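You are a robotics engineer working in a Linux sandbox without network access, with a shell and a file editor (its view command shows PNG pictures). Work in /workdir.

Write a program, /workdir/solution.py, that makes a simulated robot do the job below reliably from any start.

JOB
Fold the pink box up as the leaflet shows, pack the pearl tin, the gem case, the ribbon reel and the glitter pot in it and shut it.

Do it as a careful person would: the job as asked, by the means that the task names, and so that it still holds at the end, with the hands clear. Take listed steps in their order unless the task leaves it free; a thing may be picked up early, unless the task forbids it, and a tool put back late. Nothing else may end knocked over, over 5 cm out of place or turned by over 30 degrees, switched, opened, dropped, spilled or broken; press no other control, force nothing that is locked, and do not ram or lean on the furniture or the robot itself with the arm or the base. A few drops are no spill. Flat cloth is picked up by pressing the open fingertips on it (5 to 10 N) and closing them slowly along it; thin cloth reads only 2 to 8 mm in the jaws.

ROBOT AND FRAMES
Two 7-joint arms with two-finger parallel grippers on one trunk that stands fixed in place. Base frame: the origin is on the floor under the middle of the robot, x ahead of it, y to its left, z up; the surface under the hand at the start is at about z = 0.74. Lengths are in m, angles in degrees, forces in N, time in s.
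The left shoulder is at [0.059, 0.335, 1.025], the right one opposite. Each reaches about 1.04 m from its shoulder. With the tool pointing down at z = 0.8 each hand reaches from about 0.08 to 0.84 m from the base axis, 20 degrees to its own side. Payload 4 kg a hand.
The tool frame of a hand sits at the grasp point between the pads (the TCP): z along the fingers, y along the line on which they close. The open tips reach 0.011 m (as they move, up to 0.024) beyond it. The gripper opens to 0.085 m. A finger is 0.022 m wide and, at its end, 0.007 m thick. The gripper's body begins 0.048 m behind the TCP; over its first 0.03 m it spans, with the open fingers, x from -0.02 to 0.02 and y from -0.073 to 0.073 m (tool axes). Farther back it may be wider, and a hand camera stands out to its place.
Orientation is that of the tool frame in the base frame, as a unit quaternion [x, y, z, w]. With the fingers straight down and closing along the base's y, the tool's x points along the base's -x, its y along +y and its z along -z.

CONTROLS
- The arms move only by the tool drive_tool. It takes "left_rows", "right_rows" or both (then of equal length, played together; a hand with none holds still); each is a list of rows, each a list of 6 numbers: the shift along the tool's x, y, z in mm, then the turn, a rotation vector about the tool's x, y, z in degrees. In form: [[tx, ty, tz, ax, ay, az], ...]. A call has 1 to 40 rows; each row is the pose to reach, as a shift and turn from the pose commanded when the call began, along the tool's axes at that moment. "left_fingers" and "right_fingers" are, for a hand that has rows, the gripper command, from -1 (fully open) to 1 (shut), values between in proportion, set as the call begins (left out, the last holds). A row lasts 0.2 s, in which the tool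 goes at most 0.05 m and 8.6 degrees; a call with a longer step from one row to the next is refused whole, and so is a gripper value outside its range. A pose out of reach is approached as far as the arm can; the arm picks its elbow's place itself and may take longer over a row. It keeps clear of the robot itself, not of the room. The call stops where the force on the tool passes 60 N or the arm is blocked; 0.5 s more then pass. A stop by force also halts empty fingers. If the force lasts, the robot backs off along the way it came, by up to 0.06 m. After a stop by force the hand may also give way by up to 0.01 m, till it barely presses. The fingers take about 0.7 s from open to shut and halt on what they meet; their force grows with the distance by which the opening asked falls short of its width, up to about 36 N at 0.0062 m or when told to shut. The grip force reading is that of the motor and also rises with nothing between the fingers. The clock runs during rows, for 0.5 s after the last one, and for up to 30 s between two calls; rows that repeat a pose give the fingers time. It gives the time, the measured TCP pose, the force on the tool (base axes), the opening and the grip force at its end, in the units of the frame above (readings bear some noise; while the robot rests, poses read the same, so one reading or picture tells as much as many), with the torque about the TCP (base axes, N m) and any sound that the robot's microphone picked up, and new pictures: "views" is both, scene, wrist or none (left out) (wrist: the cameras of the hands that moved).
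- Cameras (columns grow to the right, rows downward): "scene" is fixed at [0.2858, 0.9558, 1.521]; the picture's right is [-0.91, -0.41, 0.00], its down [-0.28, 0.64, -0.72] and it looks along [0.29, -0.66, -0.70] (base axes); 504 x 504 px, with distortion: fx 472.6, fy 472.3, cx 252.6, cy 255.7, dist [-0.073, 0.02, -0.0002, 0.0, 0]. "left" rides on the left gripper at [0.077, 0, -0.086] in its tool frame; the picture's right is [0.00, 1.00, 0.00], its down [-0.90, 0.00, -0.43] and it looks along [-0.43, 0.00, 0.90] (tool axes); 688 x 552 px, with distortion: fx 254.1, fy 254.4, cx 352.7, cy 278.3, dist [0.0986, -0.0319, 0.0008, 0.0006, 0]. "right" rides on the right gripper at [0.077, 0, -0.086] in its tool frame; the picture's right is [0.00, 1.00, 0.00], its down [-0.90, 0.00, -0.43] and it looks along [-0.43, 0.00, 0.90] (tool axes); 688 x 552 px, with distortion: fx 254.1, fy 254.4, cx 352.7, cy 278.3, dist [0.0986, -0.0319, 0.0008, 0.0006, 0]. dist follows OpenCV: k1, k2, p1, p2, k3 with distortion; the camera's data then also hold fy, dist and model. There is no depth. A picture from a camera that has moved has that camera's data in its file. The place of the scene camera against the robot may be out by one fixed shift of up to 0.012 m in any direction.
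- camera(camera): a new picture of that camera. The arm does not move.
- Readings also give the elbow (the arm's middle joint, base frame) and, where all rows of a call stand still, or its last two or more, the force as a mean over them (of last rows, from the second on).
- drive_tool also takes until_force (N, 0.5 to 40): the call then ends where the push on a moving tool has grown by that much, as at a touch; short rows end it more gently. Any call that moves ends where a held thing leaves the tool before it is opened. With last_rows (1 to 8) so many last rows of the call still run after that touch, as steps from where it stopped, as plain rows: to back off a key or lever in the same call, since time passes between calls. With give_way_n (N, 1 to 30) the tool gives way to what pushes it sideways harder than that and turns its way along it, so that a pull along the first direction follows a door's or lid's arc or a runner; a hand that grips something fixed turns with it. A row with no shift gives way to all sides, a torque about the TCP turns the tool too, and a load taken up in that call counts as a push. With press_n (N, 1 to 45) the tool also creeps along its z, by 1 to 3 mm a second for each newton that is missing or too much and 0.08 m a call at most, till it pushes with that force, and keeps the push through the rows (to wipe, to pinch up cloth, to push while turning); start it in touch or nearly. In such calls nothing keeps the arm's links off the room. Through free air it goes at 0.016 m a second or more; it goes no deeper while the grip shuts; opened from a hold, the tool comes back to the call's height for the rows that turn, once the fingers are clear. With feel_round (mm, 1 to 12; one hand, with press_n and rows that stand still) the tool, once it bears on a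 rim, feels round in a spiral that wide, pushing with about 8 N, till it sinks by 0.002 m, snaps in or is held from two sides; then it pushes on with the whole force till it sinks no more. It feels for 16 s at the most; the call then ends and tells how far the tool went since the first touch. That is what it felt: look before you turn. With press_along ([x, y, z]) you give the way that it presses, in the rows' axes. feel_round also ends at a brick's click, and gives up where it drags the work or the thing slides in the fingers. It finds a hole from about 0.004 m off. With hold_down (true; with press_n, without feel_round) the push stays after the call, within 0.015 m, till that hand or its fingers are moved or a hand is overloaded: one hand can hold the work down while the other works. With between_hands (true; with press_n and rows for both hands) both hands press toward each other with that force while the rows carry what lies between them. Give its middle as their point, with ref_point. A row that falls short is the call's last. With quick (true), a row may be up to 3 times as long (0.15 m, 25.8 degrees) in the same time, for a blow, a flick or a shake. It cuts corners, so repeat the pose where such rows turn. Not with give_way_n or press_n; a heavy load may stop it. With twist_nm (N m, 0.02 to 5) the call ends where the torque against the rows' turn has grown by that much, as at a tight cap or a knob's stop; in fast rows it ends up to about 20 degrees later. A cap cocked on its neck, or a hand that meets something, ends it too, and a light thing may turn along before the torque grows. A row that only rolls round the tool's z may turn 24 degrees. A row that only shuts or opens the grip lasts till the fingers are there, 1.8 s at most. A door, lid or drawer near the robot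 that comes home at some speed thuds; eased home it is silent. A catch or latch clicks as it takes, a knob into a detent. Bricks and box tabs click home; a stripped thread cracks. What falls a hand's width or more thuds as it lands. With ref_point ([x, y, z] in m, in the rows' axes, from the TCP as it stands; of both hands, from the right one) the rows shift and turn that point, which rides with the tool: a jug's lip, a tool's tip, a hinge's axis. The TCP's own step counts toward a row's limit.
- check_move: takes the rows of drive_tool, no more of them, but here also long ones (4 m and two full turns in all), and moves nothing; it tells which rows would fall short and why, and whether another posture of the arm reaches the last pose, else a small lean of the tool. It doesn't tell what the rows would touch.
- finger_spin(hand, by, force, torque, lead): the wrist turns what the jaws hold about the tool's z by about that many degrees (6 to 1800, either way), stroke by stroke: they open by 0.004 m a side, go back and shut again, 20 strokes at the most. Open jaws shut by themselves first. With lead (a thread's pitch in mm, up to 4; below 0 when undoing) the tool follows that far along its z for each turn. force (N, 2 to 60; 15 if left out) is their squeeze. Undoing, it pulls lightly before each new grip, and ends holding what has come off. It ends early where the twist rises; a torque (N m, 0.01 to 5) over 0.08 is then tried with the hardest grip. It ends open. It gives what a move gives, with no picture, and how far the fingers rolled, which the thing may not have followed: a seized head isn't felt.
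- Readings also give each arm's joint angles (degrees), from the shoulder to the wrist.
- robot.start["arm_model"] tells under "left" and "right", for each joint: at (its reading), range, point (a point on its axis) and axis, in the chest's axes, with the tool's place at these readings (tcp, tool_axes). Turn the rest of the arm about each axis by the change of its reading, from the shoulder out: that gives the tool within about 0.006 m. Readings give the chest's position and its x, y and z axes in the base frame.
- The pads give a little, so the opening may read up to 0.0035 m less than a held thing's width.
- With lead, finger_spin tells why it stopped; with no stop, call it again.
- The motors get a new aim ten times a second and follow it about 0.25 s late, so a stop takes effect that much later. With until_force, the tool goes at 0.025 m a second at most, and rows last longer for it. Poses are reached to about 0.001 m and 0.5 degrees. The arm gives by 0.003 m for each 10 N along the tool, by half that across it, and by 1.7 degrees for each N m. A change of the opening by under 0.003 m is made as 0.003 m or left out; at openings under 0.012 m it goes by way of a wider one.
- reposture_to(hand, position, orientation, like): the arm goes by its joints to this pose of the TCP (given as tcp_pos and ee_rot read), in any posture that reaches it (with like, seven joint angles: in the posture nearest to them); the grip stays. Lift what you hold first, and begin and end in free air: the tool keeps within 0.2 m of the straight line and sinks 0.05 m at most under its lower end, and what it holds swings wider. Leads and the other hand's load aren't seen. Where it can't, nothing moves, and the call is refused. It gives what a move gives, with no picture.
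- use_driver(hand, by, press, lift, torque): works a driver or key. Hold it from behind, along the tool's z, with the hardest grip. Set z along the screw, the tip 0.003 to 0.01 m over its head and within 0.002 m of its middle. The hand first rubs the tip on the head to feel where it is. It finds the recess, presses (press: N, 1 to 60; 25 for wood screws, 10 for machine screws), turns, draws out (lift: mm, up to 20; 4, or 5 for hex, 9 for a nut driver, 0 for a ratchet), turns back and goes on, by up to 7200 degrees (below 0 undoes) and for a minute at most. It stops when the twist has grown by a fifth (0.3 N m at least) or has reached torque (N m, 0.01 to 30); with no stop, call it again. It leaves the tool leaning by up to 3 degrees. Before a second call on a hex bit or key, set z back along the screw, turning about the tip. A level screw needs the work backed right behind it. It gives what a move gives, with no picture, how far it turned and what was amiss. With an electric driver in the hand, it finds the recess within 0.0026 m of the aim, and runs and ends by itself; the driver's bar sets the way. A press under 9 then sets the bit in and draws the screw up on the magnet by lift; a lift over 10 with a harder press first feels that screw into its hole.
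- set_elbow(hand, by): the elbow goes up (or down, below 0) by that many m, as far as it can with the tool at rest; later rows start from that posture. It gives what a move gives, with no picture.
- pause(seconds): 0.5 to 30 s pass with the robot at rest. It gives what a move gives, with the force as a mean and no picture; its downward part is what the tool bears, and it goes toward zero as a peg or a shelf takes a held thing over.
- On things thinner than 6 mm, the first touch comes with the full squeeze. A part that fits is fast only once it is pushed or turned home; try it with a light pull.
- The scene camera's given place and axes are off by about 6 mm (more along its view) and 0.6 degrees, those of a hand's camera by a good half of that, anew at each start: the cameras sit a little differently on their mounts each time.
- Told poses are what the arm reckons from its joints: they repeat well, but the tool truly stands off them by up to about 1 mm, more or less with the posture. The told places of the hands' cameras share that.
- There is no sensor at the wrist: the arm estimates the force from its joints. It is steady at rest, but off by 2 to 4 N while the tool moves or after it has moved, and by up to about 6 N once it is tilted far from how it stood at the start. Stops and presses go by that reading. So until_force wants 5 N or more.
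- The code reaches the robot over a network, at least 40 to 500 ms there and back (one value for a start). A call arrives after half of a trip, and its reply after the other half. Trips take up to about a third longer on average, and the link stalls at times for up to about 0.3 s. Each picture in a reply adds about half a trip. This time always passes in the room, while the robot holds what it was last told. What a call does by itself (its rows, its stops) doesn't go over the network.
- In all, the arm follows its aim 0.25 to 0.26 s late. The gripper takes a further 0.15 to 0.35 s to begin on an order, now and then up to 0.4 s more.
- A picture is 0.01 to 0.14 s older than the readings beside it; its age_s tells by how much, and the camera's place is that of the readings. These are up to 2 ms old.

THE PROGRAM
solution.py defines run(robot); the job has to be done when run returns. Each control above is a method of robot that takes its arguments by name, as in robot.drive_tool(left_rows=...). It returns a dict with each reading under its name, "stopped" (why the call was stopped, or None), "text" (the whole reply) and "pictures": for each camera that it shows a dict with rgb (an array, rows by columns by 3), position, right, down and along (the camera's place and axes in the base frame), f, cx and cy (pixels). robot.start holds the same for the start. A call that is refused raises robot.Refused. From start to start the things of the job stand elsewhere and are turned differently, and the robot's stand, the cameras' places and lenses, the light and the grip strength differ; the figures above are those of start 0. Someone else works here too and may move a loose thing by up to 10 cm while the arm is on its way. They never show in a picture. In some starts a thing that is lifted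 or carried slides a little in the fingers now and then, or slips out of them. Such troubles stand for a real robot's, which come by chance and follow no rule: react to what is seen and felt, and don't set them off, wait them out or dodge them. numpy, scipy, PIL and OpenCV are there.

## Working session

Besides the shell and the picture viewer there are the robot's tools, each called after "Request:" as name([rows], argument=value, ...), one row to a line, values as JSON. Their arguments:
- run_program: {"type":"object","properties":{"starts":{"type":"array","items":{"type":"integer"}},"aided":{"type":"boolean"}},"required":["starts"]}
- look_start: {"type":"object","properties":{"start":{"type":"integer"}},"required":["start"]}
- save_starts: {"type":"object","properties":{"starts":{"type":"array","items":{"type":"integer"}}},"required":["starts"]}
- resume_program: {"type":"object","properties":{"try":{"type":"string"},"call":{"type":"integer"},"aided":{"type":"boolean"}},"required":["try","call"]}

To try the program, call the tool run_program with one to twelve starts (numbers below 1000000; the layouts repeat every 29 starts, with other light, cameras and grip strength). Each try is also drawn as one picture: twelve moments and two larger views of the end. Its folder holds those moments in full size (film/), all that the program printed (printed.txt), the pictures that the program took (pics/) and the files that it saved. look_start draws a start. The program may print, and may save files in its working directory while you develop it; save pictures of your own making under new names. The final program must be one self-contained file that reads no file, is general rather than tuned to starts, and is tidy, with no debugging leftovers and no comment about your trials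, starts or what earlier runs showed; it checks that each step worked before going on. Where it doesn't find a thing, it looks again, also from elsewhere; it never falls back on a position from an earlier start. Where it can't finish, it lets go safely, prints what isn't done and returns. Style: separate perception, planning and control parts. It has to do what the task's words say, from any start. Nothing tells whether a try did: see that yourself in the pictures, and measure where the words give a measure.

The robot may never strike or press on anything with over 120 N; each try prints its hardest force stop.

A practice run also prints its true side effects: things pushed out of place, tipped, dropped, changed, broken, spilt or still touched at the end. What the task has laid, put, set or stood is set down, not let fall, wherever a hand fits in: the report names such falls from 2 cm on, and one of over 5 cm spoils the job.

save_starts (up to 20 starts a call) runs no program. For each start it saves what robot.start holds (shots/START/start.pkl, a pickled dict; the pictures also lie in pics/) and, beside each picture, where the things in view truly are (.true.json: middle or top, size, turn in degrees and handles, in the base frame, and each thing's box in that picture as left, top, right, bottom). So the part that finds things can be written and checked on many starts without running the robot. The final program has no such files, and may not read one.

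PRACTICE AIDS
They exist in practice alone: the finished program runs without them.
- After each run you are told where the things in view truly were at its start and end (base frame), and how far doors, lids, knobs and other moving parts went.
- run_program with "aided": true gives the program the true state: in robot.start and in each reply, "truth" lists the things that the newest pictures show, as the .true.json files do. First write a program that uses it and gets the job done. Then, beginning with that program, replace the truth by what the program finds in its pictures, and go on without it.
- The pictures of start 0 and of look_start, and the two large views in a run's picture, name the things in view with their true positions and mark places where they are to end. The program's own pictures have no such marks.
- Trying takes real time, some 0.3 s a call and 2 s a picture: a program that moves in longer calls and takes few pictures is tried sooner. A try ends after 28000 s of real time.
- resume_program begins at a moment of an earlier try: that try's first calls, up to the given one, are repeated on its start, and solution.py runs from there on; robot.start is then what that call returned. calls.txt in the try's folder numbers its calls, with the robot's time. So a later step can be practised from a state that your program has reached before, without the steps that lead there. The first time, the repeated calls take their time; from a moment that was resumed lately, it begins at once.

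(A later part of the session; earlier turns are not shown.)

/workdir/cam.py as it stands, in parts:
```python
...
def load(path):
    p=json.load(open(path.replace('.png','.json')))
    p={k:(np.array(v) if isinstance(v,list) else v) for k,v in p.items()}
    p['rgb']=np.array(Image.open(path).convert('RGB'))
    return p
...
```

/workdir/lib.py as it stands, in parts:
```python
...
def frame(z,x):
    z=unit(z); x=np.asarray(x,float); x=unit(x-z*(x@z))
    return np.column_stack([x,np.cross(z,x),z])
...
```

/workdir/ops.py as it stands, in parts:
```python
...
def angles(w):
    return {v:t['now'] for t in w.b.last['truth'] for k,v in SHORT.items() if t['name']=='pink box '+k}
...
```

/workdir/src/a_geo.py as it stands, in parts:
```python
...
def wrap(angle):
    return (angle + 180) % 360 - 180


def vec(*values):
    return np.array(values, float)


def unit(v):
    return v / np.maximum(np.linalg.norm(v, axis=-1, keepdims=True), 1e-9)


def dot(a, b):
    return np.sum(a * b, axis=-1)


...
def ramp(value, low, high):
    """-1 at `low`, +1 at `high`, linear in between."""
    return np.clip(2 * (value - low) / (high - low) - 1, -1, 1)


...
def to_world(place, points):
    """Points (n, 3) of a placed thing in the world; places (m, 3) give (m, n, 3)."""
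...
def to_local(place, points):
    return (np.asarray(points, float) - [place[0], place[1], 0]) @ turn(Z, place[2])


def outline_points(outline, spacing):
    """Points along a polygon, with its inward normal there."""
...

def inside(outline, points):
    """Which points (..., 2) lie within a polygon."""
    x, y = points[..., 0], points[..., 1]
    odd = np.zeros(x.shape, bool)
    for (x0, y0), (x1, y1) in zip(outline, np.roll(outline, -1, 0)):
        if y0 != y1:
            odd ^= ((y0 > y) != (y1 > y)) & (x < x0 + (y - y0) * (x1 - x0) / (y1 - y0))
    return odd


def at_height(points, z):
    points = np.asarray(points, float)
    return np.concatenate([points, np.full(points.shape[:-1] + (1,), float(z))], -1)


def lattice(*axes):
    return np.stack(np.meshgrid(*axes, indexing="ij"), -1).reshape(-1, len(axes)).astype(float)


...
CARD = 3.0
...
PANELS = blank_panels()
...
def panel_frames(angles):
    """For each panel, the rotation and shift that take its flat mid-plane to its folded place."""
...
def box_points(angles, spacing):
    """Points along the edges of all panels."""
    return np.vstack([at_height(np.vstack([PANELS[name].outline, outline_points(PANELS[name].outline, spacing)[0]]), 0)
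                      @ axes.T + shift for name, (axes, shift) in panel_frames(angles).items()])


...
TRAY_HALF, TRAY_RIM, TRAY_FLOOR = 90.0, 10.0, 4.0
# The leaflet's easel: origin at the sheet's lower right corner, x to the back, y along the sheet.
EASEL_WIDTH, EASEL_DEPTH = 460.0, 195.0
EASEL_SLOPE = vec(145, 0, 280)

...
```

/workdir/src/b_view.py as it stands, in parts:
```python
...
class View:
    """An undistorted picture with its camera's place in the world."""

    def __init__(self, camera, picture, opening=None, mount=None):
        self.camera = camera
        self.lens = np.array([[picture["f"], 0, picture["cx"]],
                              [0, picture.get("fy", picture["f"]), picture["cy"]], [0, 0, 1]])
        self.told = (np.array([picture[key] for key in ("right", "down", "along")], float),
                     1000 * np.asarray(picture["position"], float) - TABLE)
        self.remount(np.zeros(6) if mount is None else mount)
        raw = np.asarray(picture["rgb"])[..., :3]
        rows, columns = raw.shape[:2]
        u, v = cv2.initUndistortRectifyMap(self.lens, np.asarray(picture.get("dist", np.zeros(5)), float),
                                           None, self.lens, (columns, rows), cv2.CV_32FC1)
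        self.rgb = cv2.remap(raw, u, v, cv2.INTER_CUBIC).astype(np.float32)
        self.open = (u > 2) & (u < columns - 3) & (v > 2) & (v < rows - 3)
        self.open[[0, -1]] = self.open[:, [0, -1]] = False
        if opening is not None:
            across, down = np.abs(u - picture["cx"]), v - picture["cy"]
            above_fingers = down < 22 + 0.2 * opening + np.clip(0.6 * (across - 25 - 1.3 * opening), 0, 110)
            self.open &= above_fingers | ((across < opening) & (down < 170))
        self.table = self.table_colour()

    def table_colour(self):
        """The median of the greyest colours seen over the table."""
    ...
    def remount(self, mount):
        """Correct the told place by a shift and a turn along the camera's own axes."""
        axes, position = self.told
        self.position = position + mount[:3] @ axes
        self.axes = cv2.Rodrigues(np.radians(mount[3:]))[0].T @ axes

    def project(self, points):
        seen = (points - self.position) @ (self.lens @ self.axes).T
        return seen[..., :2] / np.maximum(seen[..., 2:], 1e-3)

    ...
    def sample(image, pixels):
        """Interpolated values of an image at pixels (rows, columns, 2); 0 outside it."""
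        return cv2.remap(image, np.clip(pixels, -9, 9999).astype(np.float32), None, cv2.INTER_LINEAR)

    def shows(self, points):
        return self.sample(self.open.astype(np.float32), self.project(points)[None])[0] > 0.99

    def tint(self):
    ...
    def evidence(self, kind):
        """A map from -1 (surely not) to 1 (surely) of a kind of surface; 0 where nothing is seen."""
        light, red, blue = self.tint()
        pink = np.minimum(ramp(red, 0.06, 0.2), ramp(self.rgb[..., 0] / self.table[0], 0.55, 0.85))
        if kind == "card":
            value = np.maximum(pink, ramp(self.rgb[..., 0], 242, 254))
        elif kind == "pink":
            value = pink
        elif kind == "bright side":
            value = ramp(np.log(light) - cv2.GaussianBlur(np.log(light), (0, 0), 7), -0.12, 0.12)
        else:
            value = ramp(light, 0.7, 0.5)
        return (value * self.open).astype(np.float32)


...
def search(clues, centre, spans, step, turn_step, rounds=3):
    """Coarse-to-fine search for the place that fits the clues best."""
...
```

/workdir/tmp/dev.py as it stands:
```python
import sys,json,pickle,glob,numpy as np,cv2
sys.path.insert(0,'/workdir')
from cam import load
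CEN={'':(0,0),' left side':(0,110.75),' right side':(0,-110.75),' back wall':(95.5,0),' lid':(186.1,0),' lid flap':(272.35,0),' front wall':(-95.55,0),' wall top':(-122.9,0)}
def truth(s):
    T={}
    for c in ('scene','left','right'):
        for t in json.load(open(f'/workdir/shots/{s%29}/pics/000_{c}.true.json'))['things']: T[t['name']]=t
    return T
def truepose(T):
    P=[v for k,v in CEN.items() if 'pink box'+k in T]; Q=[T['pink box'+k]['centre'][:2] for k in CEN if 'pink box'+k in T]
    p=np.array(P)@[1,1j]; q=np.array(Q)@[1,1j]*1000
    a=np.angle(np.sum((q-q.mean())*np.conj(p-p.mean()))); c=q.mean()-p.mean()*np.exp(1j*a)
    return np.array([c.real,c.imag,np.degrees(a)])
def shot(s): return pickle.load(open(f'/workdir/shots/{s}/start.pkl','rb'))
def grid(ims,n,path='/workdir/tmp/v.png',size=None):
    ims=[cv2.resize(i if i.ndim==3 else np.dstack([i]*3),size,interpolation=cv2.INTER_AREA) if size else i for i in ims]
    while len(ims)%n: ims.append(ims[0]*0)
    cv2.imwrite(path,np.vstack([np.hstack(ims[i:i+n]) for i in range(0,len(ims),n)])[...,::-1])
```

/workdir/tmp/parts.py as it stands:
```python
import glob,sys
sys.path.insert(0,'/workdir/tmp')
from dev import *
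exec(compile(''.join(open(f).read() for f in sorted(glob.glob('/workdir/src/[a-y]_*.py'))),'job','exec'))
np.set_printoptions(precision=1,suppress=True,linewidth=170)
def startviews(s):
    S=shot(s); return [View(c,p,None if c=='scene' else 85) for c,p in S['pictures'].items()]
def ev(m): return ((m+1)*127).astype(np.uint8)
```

```bash
cd /workdir; python - <<'E'
s=open('src/a_geo.py').read()
s=s.replace('''EASEL_WIDTH, EASEL_DEPTH = 460.0, 195.0
EASEL_SLOPE = vec(145, 0, 280)''','''EASEL_WIDTH, EASEL_DEPTH = 430.0, 200.0
EASEL_TOP = vec(153, 0, 265)''')
a=s.index('def inside('); b=s.index('def at_height')
s=s[:a]+'''def half_planes(outline, count=10):
    """Rows (a, b, c) with a x + b y + c >= 0 inside the outline's convex hull."""
    hull = cv2.convexHull(np.float32(outline))[:, 0].astype(float)
    inward = unit((np.roll(hull, -1, 0) - hull) @ [[0, 1], [-1, 0]])
    return np.resize(np.c_[inward, -dot(inward, hull)], (count, 3))


'''+s[b:]
open('src/a_geo.py','w').write(s)
s=open('src/b_view.py').read()
s=s.replace('''    def __init__(self, camera, picture, opening=None, mount=None):
        self.camera = camera
''','''    def __init__(self, camera, picture, opening=None, mount=None, blockers=np.zeros((0, 4))):
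        self.camera, self.blockers = camera, blockers
''')
s=s.replace('''        self.table = self.table_colour()
''','''        self.table = self.table_colour()
        self.rosiness = 2.5 * self.rgb[..., 0] - 1.5 * self.rgb[..., 1]
''')
s=s.replace('''            self.open &= above_fingers | ((across < opening) & (down < 170))
''','''            self.open &= above_fingers | ((across < opening) & (down < 170))
        self.open = self.open.astype(np.float32)
''')
s=s.replace('''        return self.sample(self.open.astype(np.float32), self.project(points)[None])[0] > 0.99
''','''        """Which points lie in the picture, behind neither the own fingers nor a blocker (x, y, z, radius)."""
        rays, to_blockers = points - self.position, self.blockers[:, :3] - self.position
        along = np.clip(rays @ to_blockers.T / dot(rays, rays)[:, None], 0, 1)
        clear = np.linalg.norm(along[..., None] * rays[:, None] - to_blockers, axis=2) > self.blockers[:, 3]
        return clear.all(1) & (self.sample(self.open, self.project(points)[None])[0] > 0.99)

    def edge_drops(self, pixels, outward, offsets):
        """How much rosiness falls across each edge point, at each offset along its outward normal."""
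        along = outward @ [[0, 1], [-1, 0]]
        centres = pixels[:, None] + offsets[:, None] * outward[:, None]
        return sum(sign * self.sample(self.rosiness, centres + (side * along - sign * outward)[:, None])
                   for sign in (1, -1) for side in (-2, 0, 2)) / 3
''')
open('src/b_view.py','w').write(s)
E
cat > src/c_find.py <<'E'


# --------------------------------------------------------------------------------- the box

NAMES = list(PANELS)
PANEL_BOUNDS = np.array([half_planes(panel.outline) for panel in PANELS.values()])


def panel_at(flat_points):
    """Index of the panel on which each point of the flat blank lies, or -1."""
    within = (at_height(flat_points, 1) @ PANEL_BOUNDS.transpose(0, 2, 1)).min(2) > 0
    return np.where(within.any(0), within.argmax(0), -1)


def blank_rim():
    """Sample points on every panel's rim: panel, point, inward normal, and the hinge it lies on or 0."""
    parts = []
    for index, (name, panel) in enumerate(PANELS.items()):
        points, inward = outline_points(panel.outline, 11)
        beyond = panel_at(points - 0.3 * inward)
        hinge = [0 if other in (-1, index) else max(index, other) for other in beyond]
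        parts.append((np.full(len(points), index), at_height(points, 0), at_height(inward, 0), np.array(hinge)))
    return [np.concatenate(part) for part in zip(*parts)]


RIM_PANEL, RIM_POINT, RIM_INWARD, RIM_HINGE = blank_rim()


class Shape:
    """The box as it is folded by some angles, in the box frame."""

    def __init__(self, angles):
        frames = panel_frames(angles).values()
        self.axes, self.shifts = np.array([f[0] for f in frames]), np.array([f[1] for f in frames])
        self.folds = np.array([angles.get(name, 0) for name in NAMES])

    def fold(self, panels, flat_points):
        return np.einsum("nij,nj->ni", self.axes[panels], flat_points) + self.shifts[panels]

    def hides(self, eye, points, margin=0.0):
        """Which points lie behind a panel as seen from the eye."""
        start = np.einsum("pji,pj->pi", self.axes, eye - self.shifts)[:, None]
        rays = (points - eye) @ self.axes
        part = -start[..., 2] / np.where(np.abs(rays[..., 2]) < 1e-6, 1e-6, rays[..., 2])
        hits = at_height((start + part[..., None] * rays)[..., :2], 1)
        return (((hits @ PANEL_BOUNDS.transpose(0, 2, 1)).min(2) > -margin) & (part > 0) & (part < 1)).any(0)

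    def edges(self, view, place):
        """The edges of card faces that a view shows: panels, flat points, pixels and outward normals."""
        eye = to_local(place, view.position)
        face = np.sign(dot(self.axes[:, :, 2], eye - self.shifts))[RIM_PANEL]
        flat = RIM_POINT + face[:, None] * Z * CARD / 2
        points, inner = self.fold(RIM_PANEL, flat), self.fold(RIM_PANEL, flat + 3 * RIM_INWARD)
        keep = (RIM_HINGE == 0) | ((face < 0) & (self.folds[RIM_HINGE] > 30))
        keep &= ~self.hides(eye, points) & ~self.hides(eye, inner) & view.shows(to_world(place, points))
        beside = self.fold(RIM_PANEL, flat + np.cross(RIM_INWARD, Z))
        pixels, inner, beside = (view.project(to_world(place, p[keep])) for p in (points, inner, beside))
        normals = unit(beside - pixels) @ [[0, 1], [-1, 0]]
        return RIM_PANEL[keep], flat[keep], pixels, normals * np.where(dot(normals, inner - pixels) > 0, -1, 1)[:, None]


def edge_support(views, place, angles, slack=1.0):
    """For each edge point in view its panel and how clearly the picture has an edge there (0 to 1)."""
    shape, found = Shape(angles), [(np.zeros(0, int), np.zeros(0))]
    for view in views:
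        panels, _, pixels, outward = shape.edges(view, place)
        if len(panels):
            drops = view.edge_drops(pixels, outward, vec(-slack, 0, slack)).max(1)
            found.append((panels, np.clip((drops - 8) / 30, 0, 1)))
    return [np.concatenate(part) for part in zip(*found)]


def scan_hinge(views, place, angles, name, low, high):
    """The angle of one hinge that the pictures' edges support best."""
    trials = np.arange(low, high + 1, 2.0)
    scores = [np.sum(edge_support(views, place, {**angles, name: a})[1] - 0.35) for a in trials]
    return trials[np.argmax(np.convolve(np.pad(scores, 1, "edge"), [1, 2, 1], "valid"))]


def nearest_edges(view, place, shape, reach):
    """Model edge points, each with the pixel and normal of the picture's edge within reach of it."""
    panels, flat, pixels, outward = shape.edges(view, place)
    if not len(panels):
        return panels, flat, pixels, outward
    offsets = np.arange(-reach, reach + 0.1, 0.5)
    drops = view.edge_drops(pixels, outward, offsets)
    best = np.argmax(drops * np.exp(-0.5 * (offsets / reach) ** 2), 1)
    peak = drops[np.arange(len(best)), best][:, None]
    weights = np.maximum(drops - 0.6 * peak, 0) * (np.abs(offsets - offsets[best][:, None]) <= 1.5) + 1e-9
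    found = pixels + outward * (weights @ offsets / weights.sum(1))[:, None]
    keep = (peak[:, 0] > 18) & (best > 0) & (best < len(offsets) - 1)
    return panels[keep], flat[keep], found[keep], outward[keep]


def fit_box(views, place, angles, mounts=None, reaches=(9, 5, 3)):
    """Refine the box's place and folds on the pictures' edges, and the cameras' mounts if given."""
    hinges, cameras = list(angles), list(mounts or {})
    prior = np.r_[place, [angles[name] for name in hinges], np.zeros(6 * len(cameras))]
    spread = np.r_[30, 30, 10, np.full(len(hinges), 4), np.tile([2, 2, 2, 0.25, 0.25, 0.25], len(cameras))]

    def unpack(values):
        mounted = dict(zip(cameras, values[3 + len(hinges):].reshape(-1, 6)))
        for view in views:
            if view.camera in mounted:
                view.remount(mounted[view.camera])
        return values[:3], dict(zip(hinges, values[3:])), mounted

    def misfit(values, pairs):
        where, folds, _ = unpack(values)
        shape = Shape(folds)
        gaps = [dot(view.project(to_world(where, shape.fold(panels, flat))) - pixels, outward)
                for view, (panels, flat, pixels, outward) in zip(views, pairs)]
        return np.concatenate(gaps + [(values - prior) / spread])

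    values = np.concatenate([prior[:3 + len(hinges)]] + [mounts[camera] for camera in cameras])
    for reach in reaches:
        where, folds, _ = unpack(values)
        pairs = [nearest_edges(view, where, Shape(folds), reach) for view in views]
        values = least_squares(misfit, values, args=(pairs,), loss="cauchy", f_scale=reach / 4,
                               x_scale=spread, max_nfev=8).x
    where, folds, mounted = unpack(values)
    if mounts:
        mounts.update(mounted)
    support = edge_support(views, where, folds)[1]
    return where, folds, support.sum() / (len(support) + 10)


def search_box(views, place, angles, spans):
    """Where the card's colour best matches the box's shape, within spans around a place."""
    shape = Shape(angles)
    flat = lattice(np.arange(-160, 290, 36), np.arange(-108, 109, 36))
    panels = panel_at(flat)
    card = shape.fold(panels[panels >= 0], at_height(flat[panels >= 0], 0))
    rim = box_points(angles, 30)
    around = at_height(outline_points(cv2.convexHull(np.float32(rim[:, :2]))[:, 0], 25)[0], 0)
    around += 14 * unit(around - around.mean(0))
    clues = []
    for view in views:
        bare = around[~shape.hides(to_local(place, view.position), around, 6)]
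        weights = np.r_[np.ones(len(card)), np.full(len(bare), -len(card) / max(len(bare), 1))]
        clues.append((view, view.evidence("card"), np.vstack([card, bare]), weights))
    return search(clues, place, spans, 12, 5)[0]


# ---------------------------------------------------------------------- the things around it

def rectangle(x0, y0, x1, y1):
    return [(x0, y0), (x1, y0), (x1, y1), (x0, y1)]


def border_clue(view, kind, outline, spacing, band, place_points):
    """A clue that a kind of surface lies just inside an outline and not outside it."""
    points, inward = outline_points(outline, spacing)
    return (view, view.evidence(kind), place_points(np.vstack([points + band * inward, points - band * inward])),
            np.repeat([1.0, -1.0], len(points)))


def find_tray(views, centre, span):
    """The black tray's place, with the evidence for it."""
    outline = rectangle(-TRAY_HALF, -TRAY_HALF, TRAY_HALF, TRAY_HALF)
    clues = [border_clue(view, kind, outline, 25, band, lambda points: at_height(points, TRAY_RIM / 2))
             for view in views for kind, band in (("dark", 13), ("dark side", 7))]
    return search(clues, vec(*centre, 0), (span, span, 45), 10, 7.5)


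def find_easel(views):
    """The easel's place, from its sheet's border and the row of pink drawings at its foot."""
    def on_sheet(points):
        return points[:, :1] * Y + points[:, 1:] * unit(EASEL_TOP)

    outline = rectangle(0, 0, EASEL_WIDTH, np.linalg.norm(EASEL_TOP))
    drawings = np.vstack([lattice([55, 82, 110], [28, 50, 72]), lattice([205, 230, 255, 350, 375], [45, 62])])
    margins = np.vstack([lattice([20, 148, 305], [25, 50, 75]), lattice(np.arange(30, 420, 60), [97])])
    clues = []
    for view in views:
        _, evidence, points, weights = border_clue(view, "dark side", outline, 40, 7, on_sheet)
        clues += [(view, evidence, points, -weights),
                  (view, view.evidence("pink"), on_sheet(np.vstack([drawings, margins])),
                   np.r_[np.ones(len(drawings)), np.full(len(margins), -len(drawings) / len(margins))])]
    return search(clues, vec(670, 400, 0), (260, 240, 32), 12, 4)


def find_table_edge(views, beyond):
    """The x of the table's near edge: the strongest straight step in colour short of `beyond`."""
    xs, ys = np.arange(120, beyond, 3.0), np.arange(-100, 420, 10.0)
    best = np.zeros(len(xs))
    for slant in np.arange(-0.12, 0.121, 0.015):
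        points = at_height(lattice(xs, ys), 0)
        points[:, 0] += slant * (points[:, 1] - 150)
        steps, seen = 0, 0
        for view in views:
            near, far = (view.sample(view.rgb, view.project(points + d * X)[None])[0] for d in (-5, 5))
            shown = view.shows(points - 8 * X) & view.shows(points + 8 * X)
            steps = steps + shown * np.clip(np.log((far.sum(1) + 30) / (near.sum(1) + 30)) / 0.4, -1, 1)
            seen = seen + shown
        best = np.maximum(best, steps.reshape(len(xs), -1).sum(1) / (seen.reshape(len(xs), -1).sum(1) + 15))
    clear = xs[best > max(0.25, 0.75 * best.max())]
    return clear.max() if len(clear) else beyond
E
python - <<'E'
s=open('src/b_view.py').read()
s=s.replace('''kind == "bright side":
            value = ramp(np.log(light) - cv2.GaussianBlur(np.log(light), (0, 0), 7), -0.12, 0.12)''','''kind == "dark side":
            value = ramp(np.log(light) - cv2.GaussianBlur(np.log(light), (0, 0), 7), 0.12, -0.12)''')
open('src/b_view.py','w').write(s)
E
cat > tmp/t_start.py <<'E'
exec(open('/workdir/tmp/parts.py').read())
import time,pickle
ims=[];L={}
for s in range(29):
    V=startviews(s); H=[v for v in V if v.camera!='scene']; T=truth(s); tp=truepose(T); t=[time.time()]
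    p0=search_box(V,vec(480,100,0),{},(200,280,180)); t.append(time.time())
    p,_,q=fit_box(H,p0,{}); t.append(time.time())
    tr,ts=find_tray(V,(470,-50),330); t.append(time.time())
    ea,es=find_easel(V); t.append(time.time())
    ed=find_table_edge(V,min(p[0]-60,tr[0]-70)); t.append(time.time())
    tt=T['supplies tray']; d=p-tp; d[2]=wrap(d[2]); d0=p0-tp; d0[2]=wrap(d0[2])
    print(s,d0,d,round(q,2),'tray',tr[:2]-np.array(tt['centre'][:2])*1000,round((tr[2]-tt['yaw']+45)%90-45),round(ts,2),'easel',ea,round(es,2),'edge',ed,np.diff(t) if s<2 else '')
    L[s]=dict(box=tp,tray=vec(*np.array(tt['centre'][:2])*1000,tt['yaw']),easel=ea,edge=ed)
    v=[v for v in V if v.camera=='scene'][0]; im=v.rgb.astype(np.uint8).copy()
    cv2.polylines(im,[v.project(to_world(ea,np.array([0*X,430*Y,430*Y+EASEL_TOP,EASEL_TOP,0*X,200*X]))).astype(np.int32)],False,(0,0,255),2)
    cv2.polylines(im,[v.project(np.array([[ed,-200,0],[ed,500,0]])).astype(np.int32)],False,(0,255,0),2); ims.append(im)
grid(ims,6,size=(252,252)); pickle.dump(L,open('/workdir/tmp/layouts.pkl','wb'))
E
python tmp/t_start.py
```

```text
0 [ 7.7 -9.8 -1.6] [ 0.5 -1.7 -0.1] 0.87 tray [ 4.4 -6. ] -1 0.6 easel [719.9 362.1   5.6] 0.32 edge 255.0 [0.6 0.1 0.3 0.2 0.1]
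1 [-11.  -32.6  -0.6] [ -6.2 -31.9   0.3] 0.33 tray [3.  5.6] 0 0.54 easel [708.9 293.9  -4. ] 0.35 edge 150.0 [0.6 0.1 0.3 0.2 0.1]
2 [ 2.3  1.3 -0.7] [ 3.1 -0.2 -0.1] 0.92 tray [ 5.4 -1.8] 0 0.7 easel [704.1 473.9 -17. ] 0.32 edge 300.0 
3 [ 6.7 -4.6  0.2] [-5.6  2.4  0.2] 0.95 tray [ 2.6 -2.6] 0 0.51 easel [631.6 254.1  -5.1] 0.32 edge 246.0 Traceback (most recent call last):
  File "/workdir/tmp/t_start.py", line 11, in <module>
    tt=T['supplies tray']; d=p-tp; d[2]=wrap(d[2]); d0=p0-tp; d0[2]=wrap(d0[2])
       ~^^^^^^^^^^^^^^^^^
KeyError: 'supplies tray'
```

View /workdir/tmp/v.png

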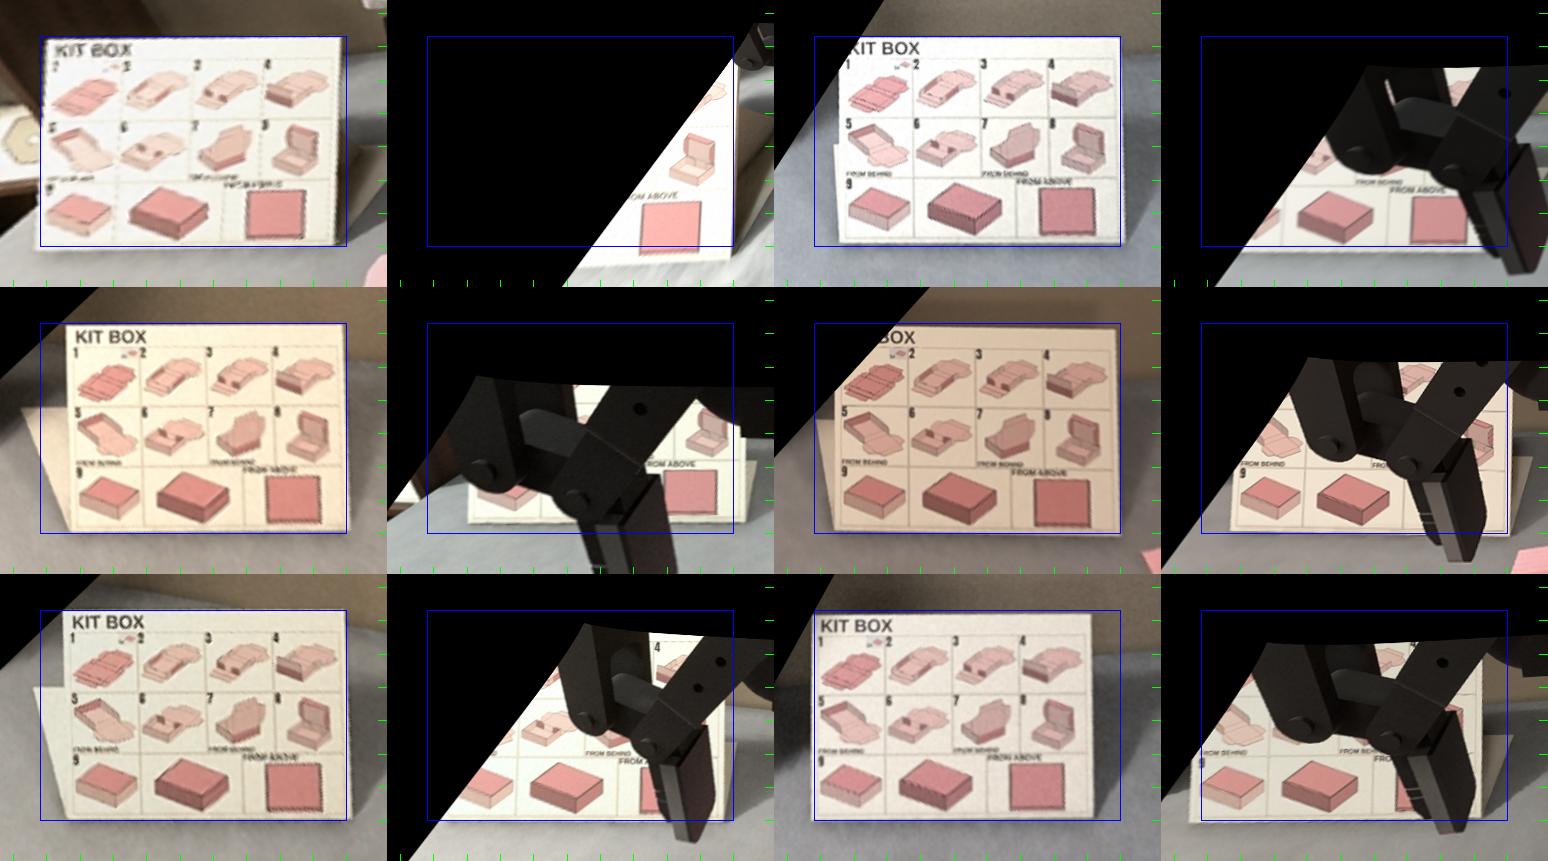

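```bash
cd /workdir; python - <<'E'
s=open('src/c_find.py').read()
a=s.index('    shape = Shape(angles)\n    flat = lattice'); b=s.index('# ---------------------------------------------------------------------- the things')
s=s[:a]+'''    shape, clues = Shape(angles), []
    cut = np.flatnonzero(RIM_HINGE == 0)[::2]
    card, beyond = (shape.fold(RIM_PANEL[cut], RIM_POINT[cut] + band * RIM_INWARD[cut]) for band in (8, -8))
    for view in views:
        eye = to_local(place, view.position)
        on_table = eye + (beyond - eye) * (eye[2] / np.maximum(eye[2] - beyond[:, 2:], 1))
        bare = beyond[~shape.hides(eye, on_table, 3)]
        weights = np.r_[np.ones(len(card)), np.full(len(bare), -len(card) / max(len(bare), 1))]
        clues.append((view, view.evidence("card"), np.vstack([card, bare]), weights))
    return search(clues, place, spans, 10, 4)[0]


'''+s[b:]
open('src/c_find.py','w').write(s)
s=open('tmp/t_start.py').read()
s=s.replace("tt=T['supplies tray']","tt=[t for n,t in T.items() if 'tray' in n][0]")
open('tmp/t_start.py','w').write(s)
E
python tmp/t_start.py
```

```text
0 [ 2.9 -6.9  0.1] [ 0.5 -1.7 -0.1] 0.87 tray [ 4.4 -6. ] -1 0.6 easel [719.9 362.1   5.6] 0.32 edge 255.0 [1.4 0.1 0.3 0.2 0.1]
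1 [-1.5 -2.3 -0. ] [ 0.7  0.7 -0.1] 0.82 tray [3.  5.6] 0 0.54 easel [708.9 293.9  -4. ] 0.35 edge 150.0 [1.  0.1 0.3 0.2 0.1]
2 [ 3.4  1.4 -0.5] [ 3.1 -0.2 -0.1] 0.92 tray [ 5.4 -1.8] 0 0.7 easel [704.1 473.9 -17. ] 0.32 edge 300.0 
3 [-1.2  0.2 -0.3] [-5.6  2.4  0.2] 0.95 tray [ 2.6 -2.6] 0 0.51 easel [631.6 254.1  -5.1] 0.32 edge 246.0 Traceback (most recent call last):
  File "/workdir/tmp/t_start.py", line 11, in <module>
    tt=[t for n,t in T.items() if 'tray' in n][0]; d=p-tp; d[2]=wrap(d[2]); d0=p0-tp; d0[2]=wrap(d0[2])
       ~~~~~~~~~~~~~~~~~~~~~~~~~~~~~~~~~~~~~~~^^^
IndexError: list index out of range
```

View /workdir/tmp/v.png

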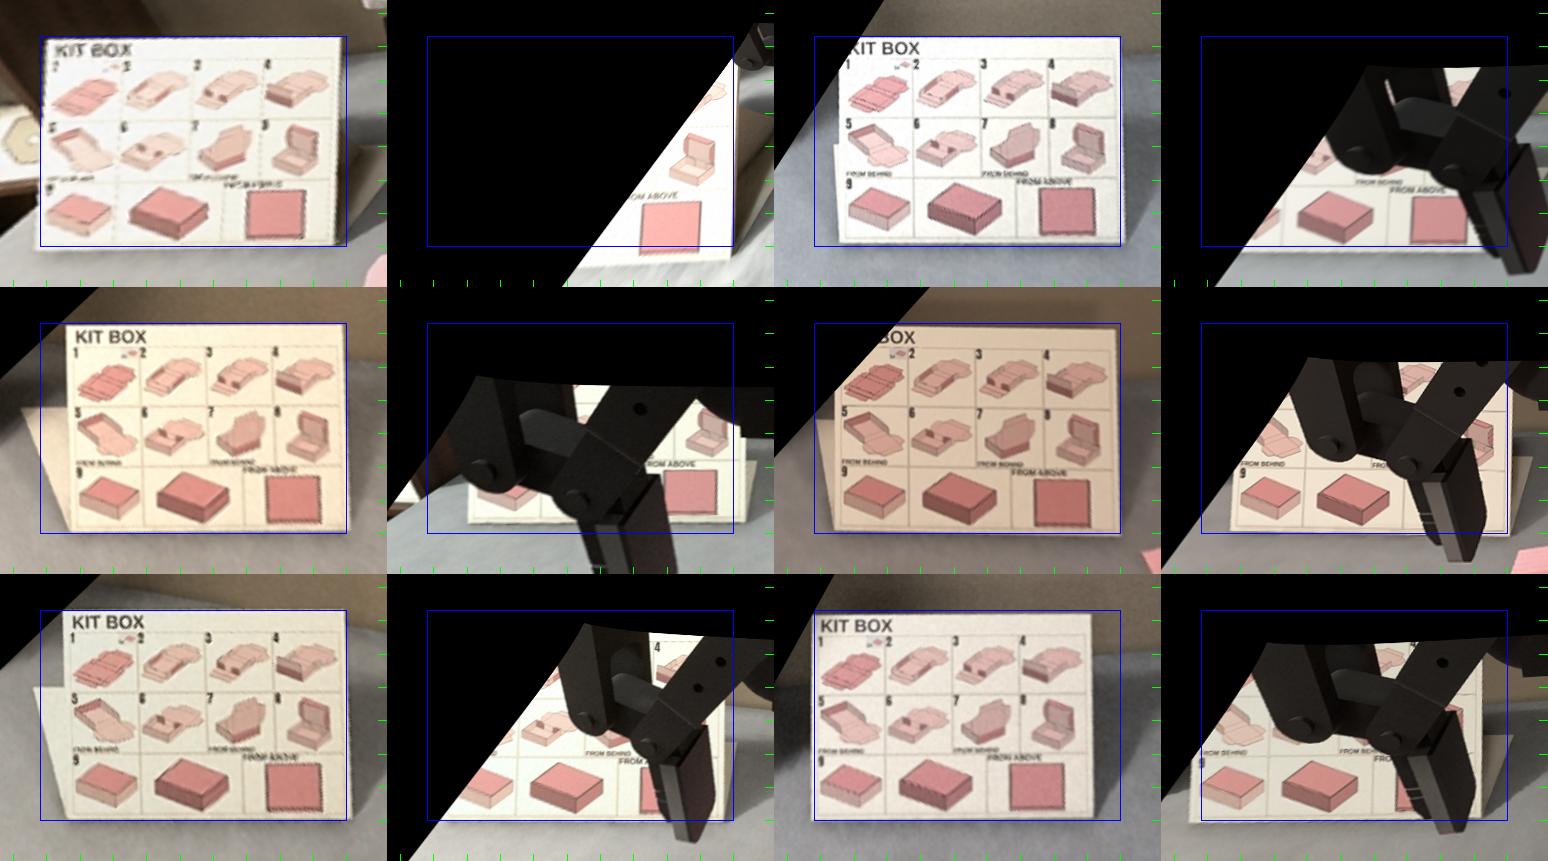

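```bash
cd /workdir; python - <<'E'
s=open('tmp/t_start.py').read()
s=s.replace("tt=[t for n,t in T.items() if 'tray' in n][0]","tt=dict(centre=np.mean([T[n]['centre'] for n in SUPPLIES],0),yaw=T['gem case']['yaw'])")
s=s.replace("print(s,d0,d,","print(s,d,")
open('tmp/t_start.py','w').write(s)
E
python tmp/t_start.py
```

```text
0 [ 0.5 -1.7 -0.1] 0.87 tray [ 4.4 -6.3] -1 0.6 easel [719.9 362.1   5.6] 0.32 edge 255.0 [1.5 0.1 0.4 0.2 0.1]
1 [ 0.7  0.7 -0.1] 0.82 tray [3.  5.3] 0 0.54 easel [708.9 293.9  -4. ] 0.35 edge 150.0 [1.5 0.1 0.4 0.2 0.1]
2 [ 3.1 -0.2 -0.1] 0.92 tray [ 5.4 -1.8] 0 0.7 easel [704.1 473.9 -17. ] 0.32 edge 300.0 
3 [-5.6  2.4  0.2] 0.95 tray [ 2.1 -3.1] 0 0.51 easel [631.6 254.1  -5.1] 0.32 edge 246.0 
4 [-1.6  1.   0.8] 0.54 tray [-3.4 -8.8] 1 0.48 easel [685.8 308.8  -3.4] 0.34 edge 243.0 
5 [-4.1  1.   1. ] 0.72 tray [ 4.6 -4. ] 0 0.5 easel [730.  296.8   9. ] 0.31 edge 201.0 
6 [ 0.6 -2.  -0.1] 0.94 tray [ 0.8 -6.2] 0 0.57 easel [806.8 221.9  13.6] 0.36 edge 255.0 
7 [ 0.9 -1.7  0.6] 0.67 tray [ 2.2 -4.8] 4 0.52 easel [524.1 400.   -7. ] 0.32 edge 198.0 
8 [2.2 1.7 0. ] 0.72 tray [ 2.9 -2.4] -1 0.51 easel [764.1 176.8  12. ] 0.36 edge 306.0 
9 [2.2 0.7 0.2] 0.9 tray [5.6 1.3] 3 0.32 easel [683.  271.8 -12. ] 0.3 edge 198.0 
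10 [-0.1 -5.3 -0.1] 0.95 tray [ 1.2 -8.2] 0 0.53 easel [709.8 382.2  -1.8] 0.39 edge 198.0 
11 [-4.3  0.1  0.1] 0.83 tray [-2.8 -0.8] 0 0.64 easel [670.  330.9  17.6] 0.35 edge 246.0 
12 [-0.  -0.3  0. ] 0.81 tray [ 4.6 -2.9] -1 0.57 easel [671.  353.9   6.2] 0.29 edge 204.0 
13 [-3.8 -2.9  0.1] 0.84 tray [-7.6 -1.1] -1 0.61 easel [644.1 307.8   2.4] 0.41 edge 288.0 
14 [ 1.6  4.6 -0.4] 0.72 tray [5.4 9.9] -1 0.58 easel [716.1 322.7 -17.6] 0.38 edge 300.0 
15 [ 2.7  6.4 -0.1] 0.65 tray [4.9 2.3] 0 0.43 easel [859.6 338.1  14.2] 0.38 edge 300.0 
16 [ 4.  -1.4  0.4] 0.9 tray [5.5 0.9] -1 0.69 easel [732.9 366.9  -6.4] 0.41 edge 252.0 
17 [-7.1  0.1  0. ] 0.75 tray [-0.3 -3.5] 0 0.43 easel [743.  376.    3.4] 0.17 edge 222.0 
18 [-1.2 -2.2 -0.2] 0.79 tray [ 0.6 -5. ] -1 0.51 easel [491.9 562.7 -16. ] 0.37 edge 195.0 
19 [-3.1 -0.6  0.3] 0.88 tray [-0.4 -4.4] 1 0.38 easel [654.2 316.   -0.6] 0.4 edge 192.0 
20 [-2.7 -3.8  0.3] 0.7 tray [ 1.9 -1.9] -2 0.57 easel [711.8 305.9   1. ] 0.27 edge 306.0 
21 [ 2.4 -7.6 -0.5] 0.72 tray [  7.5 -11.5] 1 0.37 easel [751.6 150.4  17.6] 0.37 edge 207.0 
22 [-2.8  1.7  0.2] 0.95 tray [-2.5  0.5] 0 0.64 easel [556.7 319.8  -6.4] 0.41 edge 198.0 
23 [-1.2 -3.8 -0.3] 0.67 tray [-3.1 -1.2] 0 0.55 easel [688.7 361.1  20. ] 0.36 edge 249.0 
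24 [ 3.4  2.  -0.1] 0.91 tray [4.6 1. ] 4 0.46 easel [847.1 268.    4.6] 0.33 edge 354.0 
25 [ 0.9  2.7 -0.3] 0.66 tray [3.1 4.9] 0 0.43 easel [684.4 284.8  10.4] 0.42 edge 210.0 
26 [1.1 1.5 0. ] 0.72 tray [ 2.4 -2. ] 3 0.34 easel [690.2 328.   14.4] 0.36 edge 204.0 
27 [ 3.5 -2.6  0.2] 0.9 tray [ 5.9 -6.4] 0 0.47 easel [760.7 230.1   8.6] 0.28 edge 255.0 
28 [-2.8 -0.5 -0. ] 0.94 tray [-3.4  3.8] 0 0.42 easel [667.6 241.6  10.4] 0.39 edge 198.0 
```

View /workdir/tmp/v.png

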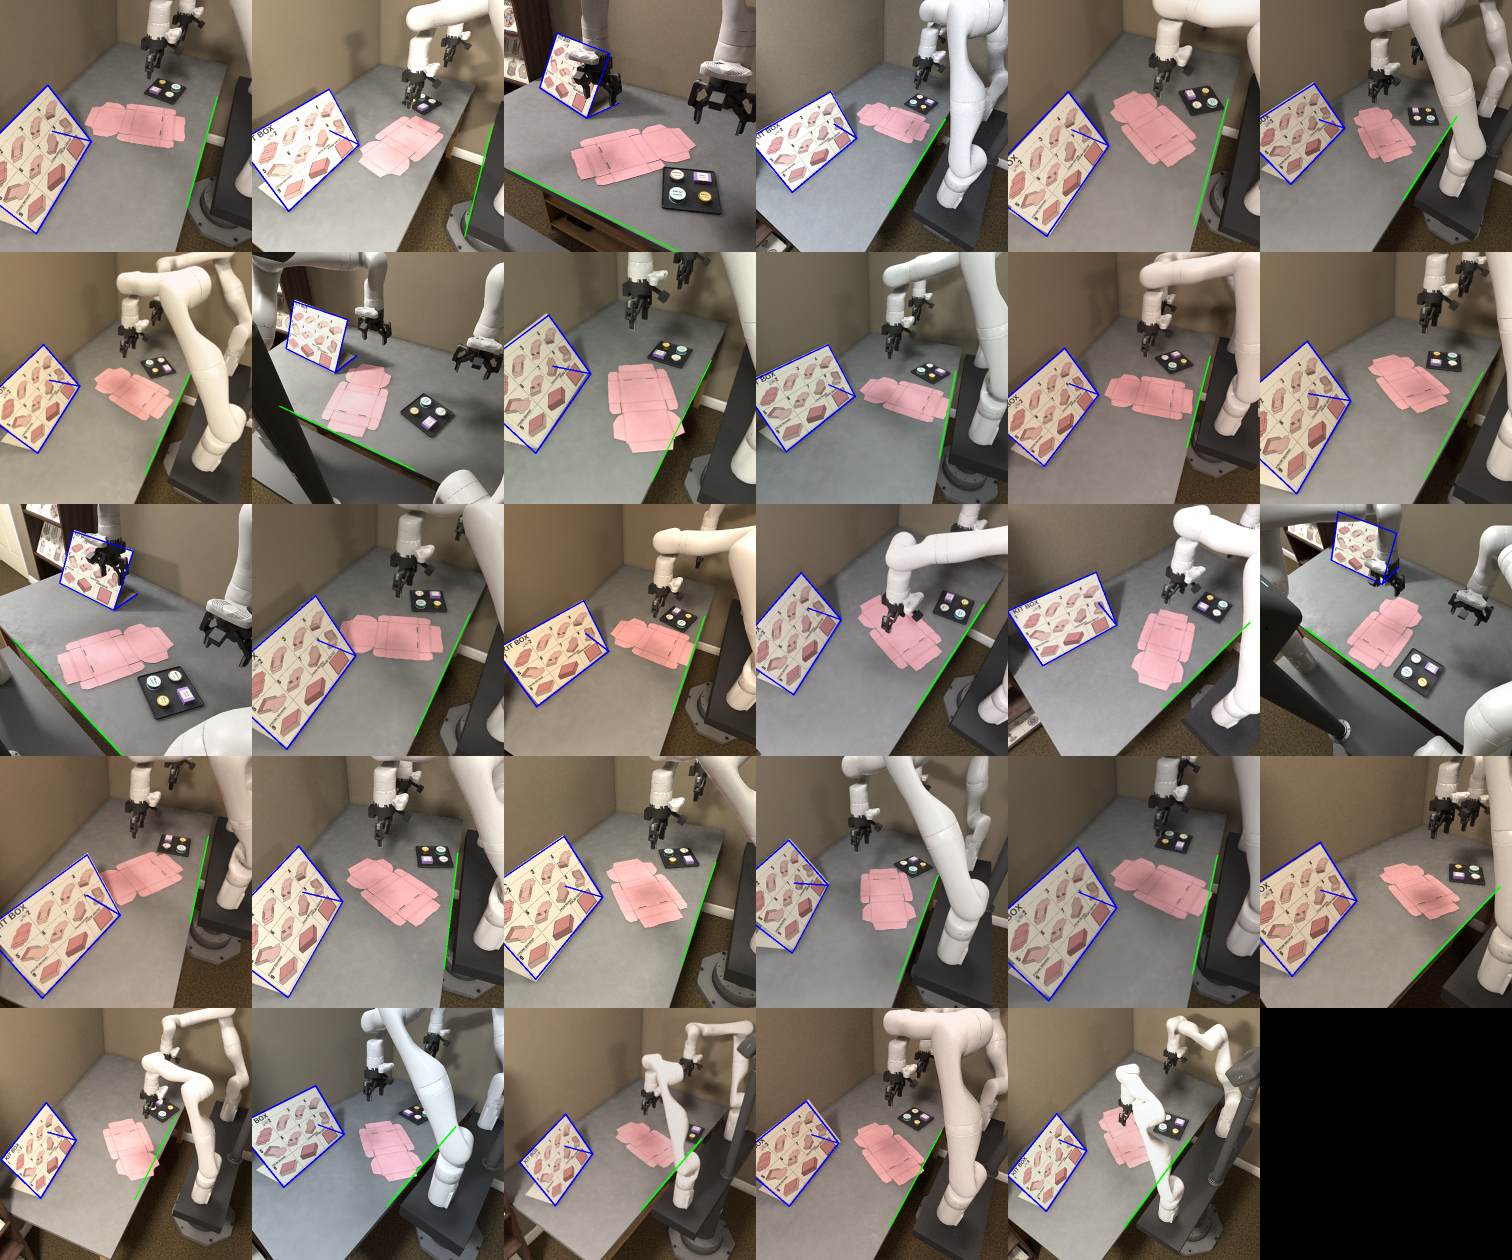

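```bash
cd /workdir; python - <<'E'
s=open('src/c_find.py').read()
a=s.index('def find_table_edge')
s=s[:a]+'''def find_table_edge(views, beyond):
    """The x of the table's near edge: the farthest long, straight step in colour short of `beyond`."""
    xs, ys = np.arange(120, beyond, 3.0), np.arange(-100, 420, 10.0)
    maps = [(view, np.log(view.rgb + 10), view.evidence("card")) for view in views]
    best = np.zeros(len(xs))
    for slant in np.arange(-0.09, 0.091, 0.015):
        points = at_height(lattice(xs, ys), 0)
        points[:, 0] += slant * (points[:, 1] - 150)
        steps, seen = 0, 0
        for view, colours, card in maps:
            pixels = np.array([view.project(points + shift * X) for shift in (-5, 5)])
            near, far = view.sample(colours, pixels)
            shown = (view.sample(card, pixels)[1] < -0.5) & view.shows(points - 8 * X)
            change = np.maximum((far - near).mean(1), 2 * (far - near) @ [-1, 0, 1])
            steps, seen = steps + shown * np.clip(change / 0.3, -1, 1), seen + shown
        best = np.maximum(best, steps.reshape(len(xs), -1).sum(1) / (seen.reshape(len(xs), -1).sum(1) + 15))
    clear = xs[best > max(0.25, 0.55 * best.max())]
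    return clear.max() - 5 if len(clear) else beyond
'''
open('src/c_find.py','w').write(s)
E
python - <<'E'
exec(open('tmp/parts.py').read())
import time
L=pickle.load(open('tmp/layouts.pkl','rb'))
print([(int(L[s]['edge']),int(find_table_edge(startviews(s),min(L[s]['box'][0]-60,L[s]['tray'][0]-70)))) for s in range(29)])
for s in(7,25,2,16):
    fs=[f for f in sorted(glob.glob(f'runs/057_start{s}/pics/0[01]*_[lr]*.png')) if int(f.split('/')[-1][:3])<=17]
    V=[View(f.split('_')[-1][:-4],load(f),85 if '/000_' in f else 0) for f in fs]; tp=L[s]['box']
    print(s,len(V),'single',[np.round(fit_box([v],tp+[3,3,1],{})[0]-tp,1).tolist() for v in V[:5]])
    for sel in(range(len(V)),[0,1,len(V)-2,len(V)-1],[0,1,3,5,7,9]):
        if max(sel)>=len(V): continue
        M={h:np.zeros(6) for h in HANDS}; t=time.time(); W=[V[i] for i in sel]
        for v in W: v.remount(np.zeros(6))
        p,_,q=fit_box(W,tp+[3,3,1],{},M); print('  ',np.round(p-tp,2).tolist(),round(q,2),*[np.round(m,2).tolist() for m in M.values()],round(time.time()-t,1))
        for v in V: v.remount(M[v.camera])
        print('     spread',np.round(np.abs([fit_box([v],tp,{})[0]-tp for v in V[2:]]).max(0),2).tolist())
E
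```

```text
[(255, 250), (150, 346), (300, 298), (246, 244), (243, 238), (201, 199), (255, 250), (198, 196), (306, 310), (198, 193), (198, 196), (246, 244), (204, 202), (288, 286), (300, 298), (300, 295), (252, 247), (222, 217), (195, 193), (192, 190), (306, 304), (207, 202), (198, 196), (249, 244), (354, 358), (210, 208), (204, 208), (255, 253), (198, 202)]
7 12 single [[0.8, -1.9, 0.6], [0.0, 5.2, 0.5], [-3.9, -2.6, 0.2], [6.0, -0.7, 0.2], [3.3, 3.1, 0.4]]
   [-0.66, 1.01, -0.02] 0.97 [-1.18, -2.12, 5.13, -0.16, 0.36, 0.48] [1.11, 1.38, 3.76, 0.18, -0.27, 0.07] 0.6
     spread [1.18, 1.71, 0.09]
   [-0.19, 0.97, -0.04] 0.95 [-1.2, -1.67, 4.62, -0.1, 0.38, 0.53] [-0.59, 2.28, 3.36, 0.35, -0.18, 0.1] 0.2
     spread [2.12, 2.6, 0.11]
   [-0.67, 0.9, -0.07] 0.97 [-1.07, -0.36, 5.82, 0.11, 0.34, 0.52] [1.64, 2.65, 4.36, 0.37, -0.31, 0.08] 0.3
     spread [1.48, 1.92, 0.11]
25 12 single [[1.5, 4.3, 0.1], [-2.3, -1.7, -0.3], [3.5, 3.8, -0.0], [-4.5, 3.4, -0.2], [-3.9, -3.6, -0.1]]
   [-0.05, 0.22, -0.02] 0.99 [-2.04, 0.41, -5.15, 0.14, -0.17, -0.25] [2.22, -0.67, 2.58, -0.41, 0.08, -0.01] 0.6
     spread [0.56, 0.64, 0.11]
   [-0.06, 0.61, -0.03] 0.98 [-2.31, 0.52, -5.54, 0.14, -0.08, -0.22] [1.76, -0.34, 2.68, -0.38, 0.18, -0.05] 0.3
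     spread [0.78, 1.05, 0.17]
   [0.06, 0.15, 0.03] 0.99 [-1.42, 1.35, -4.74, 0.31, -0.22, -0.36] [2.04, -0.33, 2.64, -0.37, 0.12, -0.03] 0.4
     spread [0.88, 0.78, 0.12]
2 8 single [[2.7, -0.4, -0.1], [5.7, 2.6, -0.1], [3.0, -0.5, -0.2], [2.7, 3.8, -0.1], [-2.5, 2.8, -0.2]]
   [0.04, 1.03, 0.05] 0.99 [0.58, -3.69, -0.76, -0.07, 0.21, -0.12] [-1.95, -2.06, 3.8, 0.32, 0.43, -0.24] 0.3
     spread [0.3, 1.37, 0.07]
   [2.5, 2.43, 0.04] 0.98 [-1.09, 0.82, -0.06, 0.14, 0.55, 0.02] [-0.12, -0.39, 4.72, 0.27, 0.4, -0.22] 0.2
     spread [2.6, 4.09, 0.09]
16 8 single [[3.9, -1.7, 0.3], [4.1, 3.1, -0.1], [4.5, -1.5, 0.3], [3.7, 6.6, 0.4], [-4.6, 5.2, 0.2]]
   [0.38, 0.74, 0.01] 0.99 [5.35, -3.27, 1.21, 0.23, -0.26, 0.15] [-2.3, -5.94, -7.12, -0.4, -0.35, 0.06] 0.3
     spread [0.93, 1.09, 0.07]
   [5.99, -2.42, 0.05] 0.97 [0.53, 0.12, 3.08, -0.02, -0.06, 0.23] [-5.78, -0.31, -4.42, -0.35, -0.29, 0.04] 0.2
     spread [6.33, 5.7, 0.08]
```

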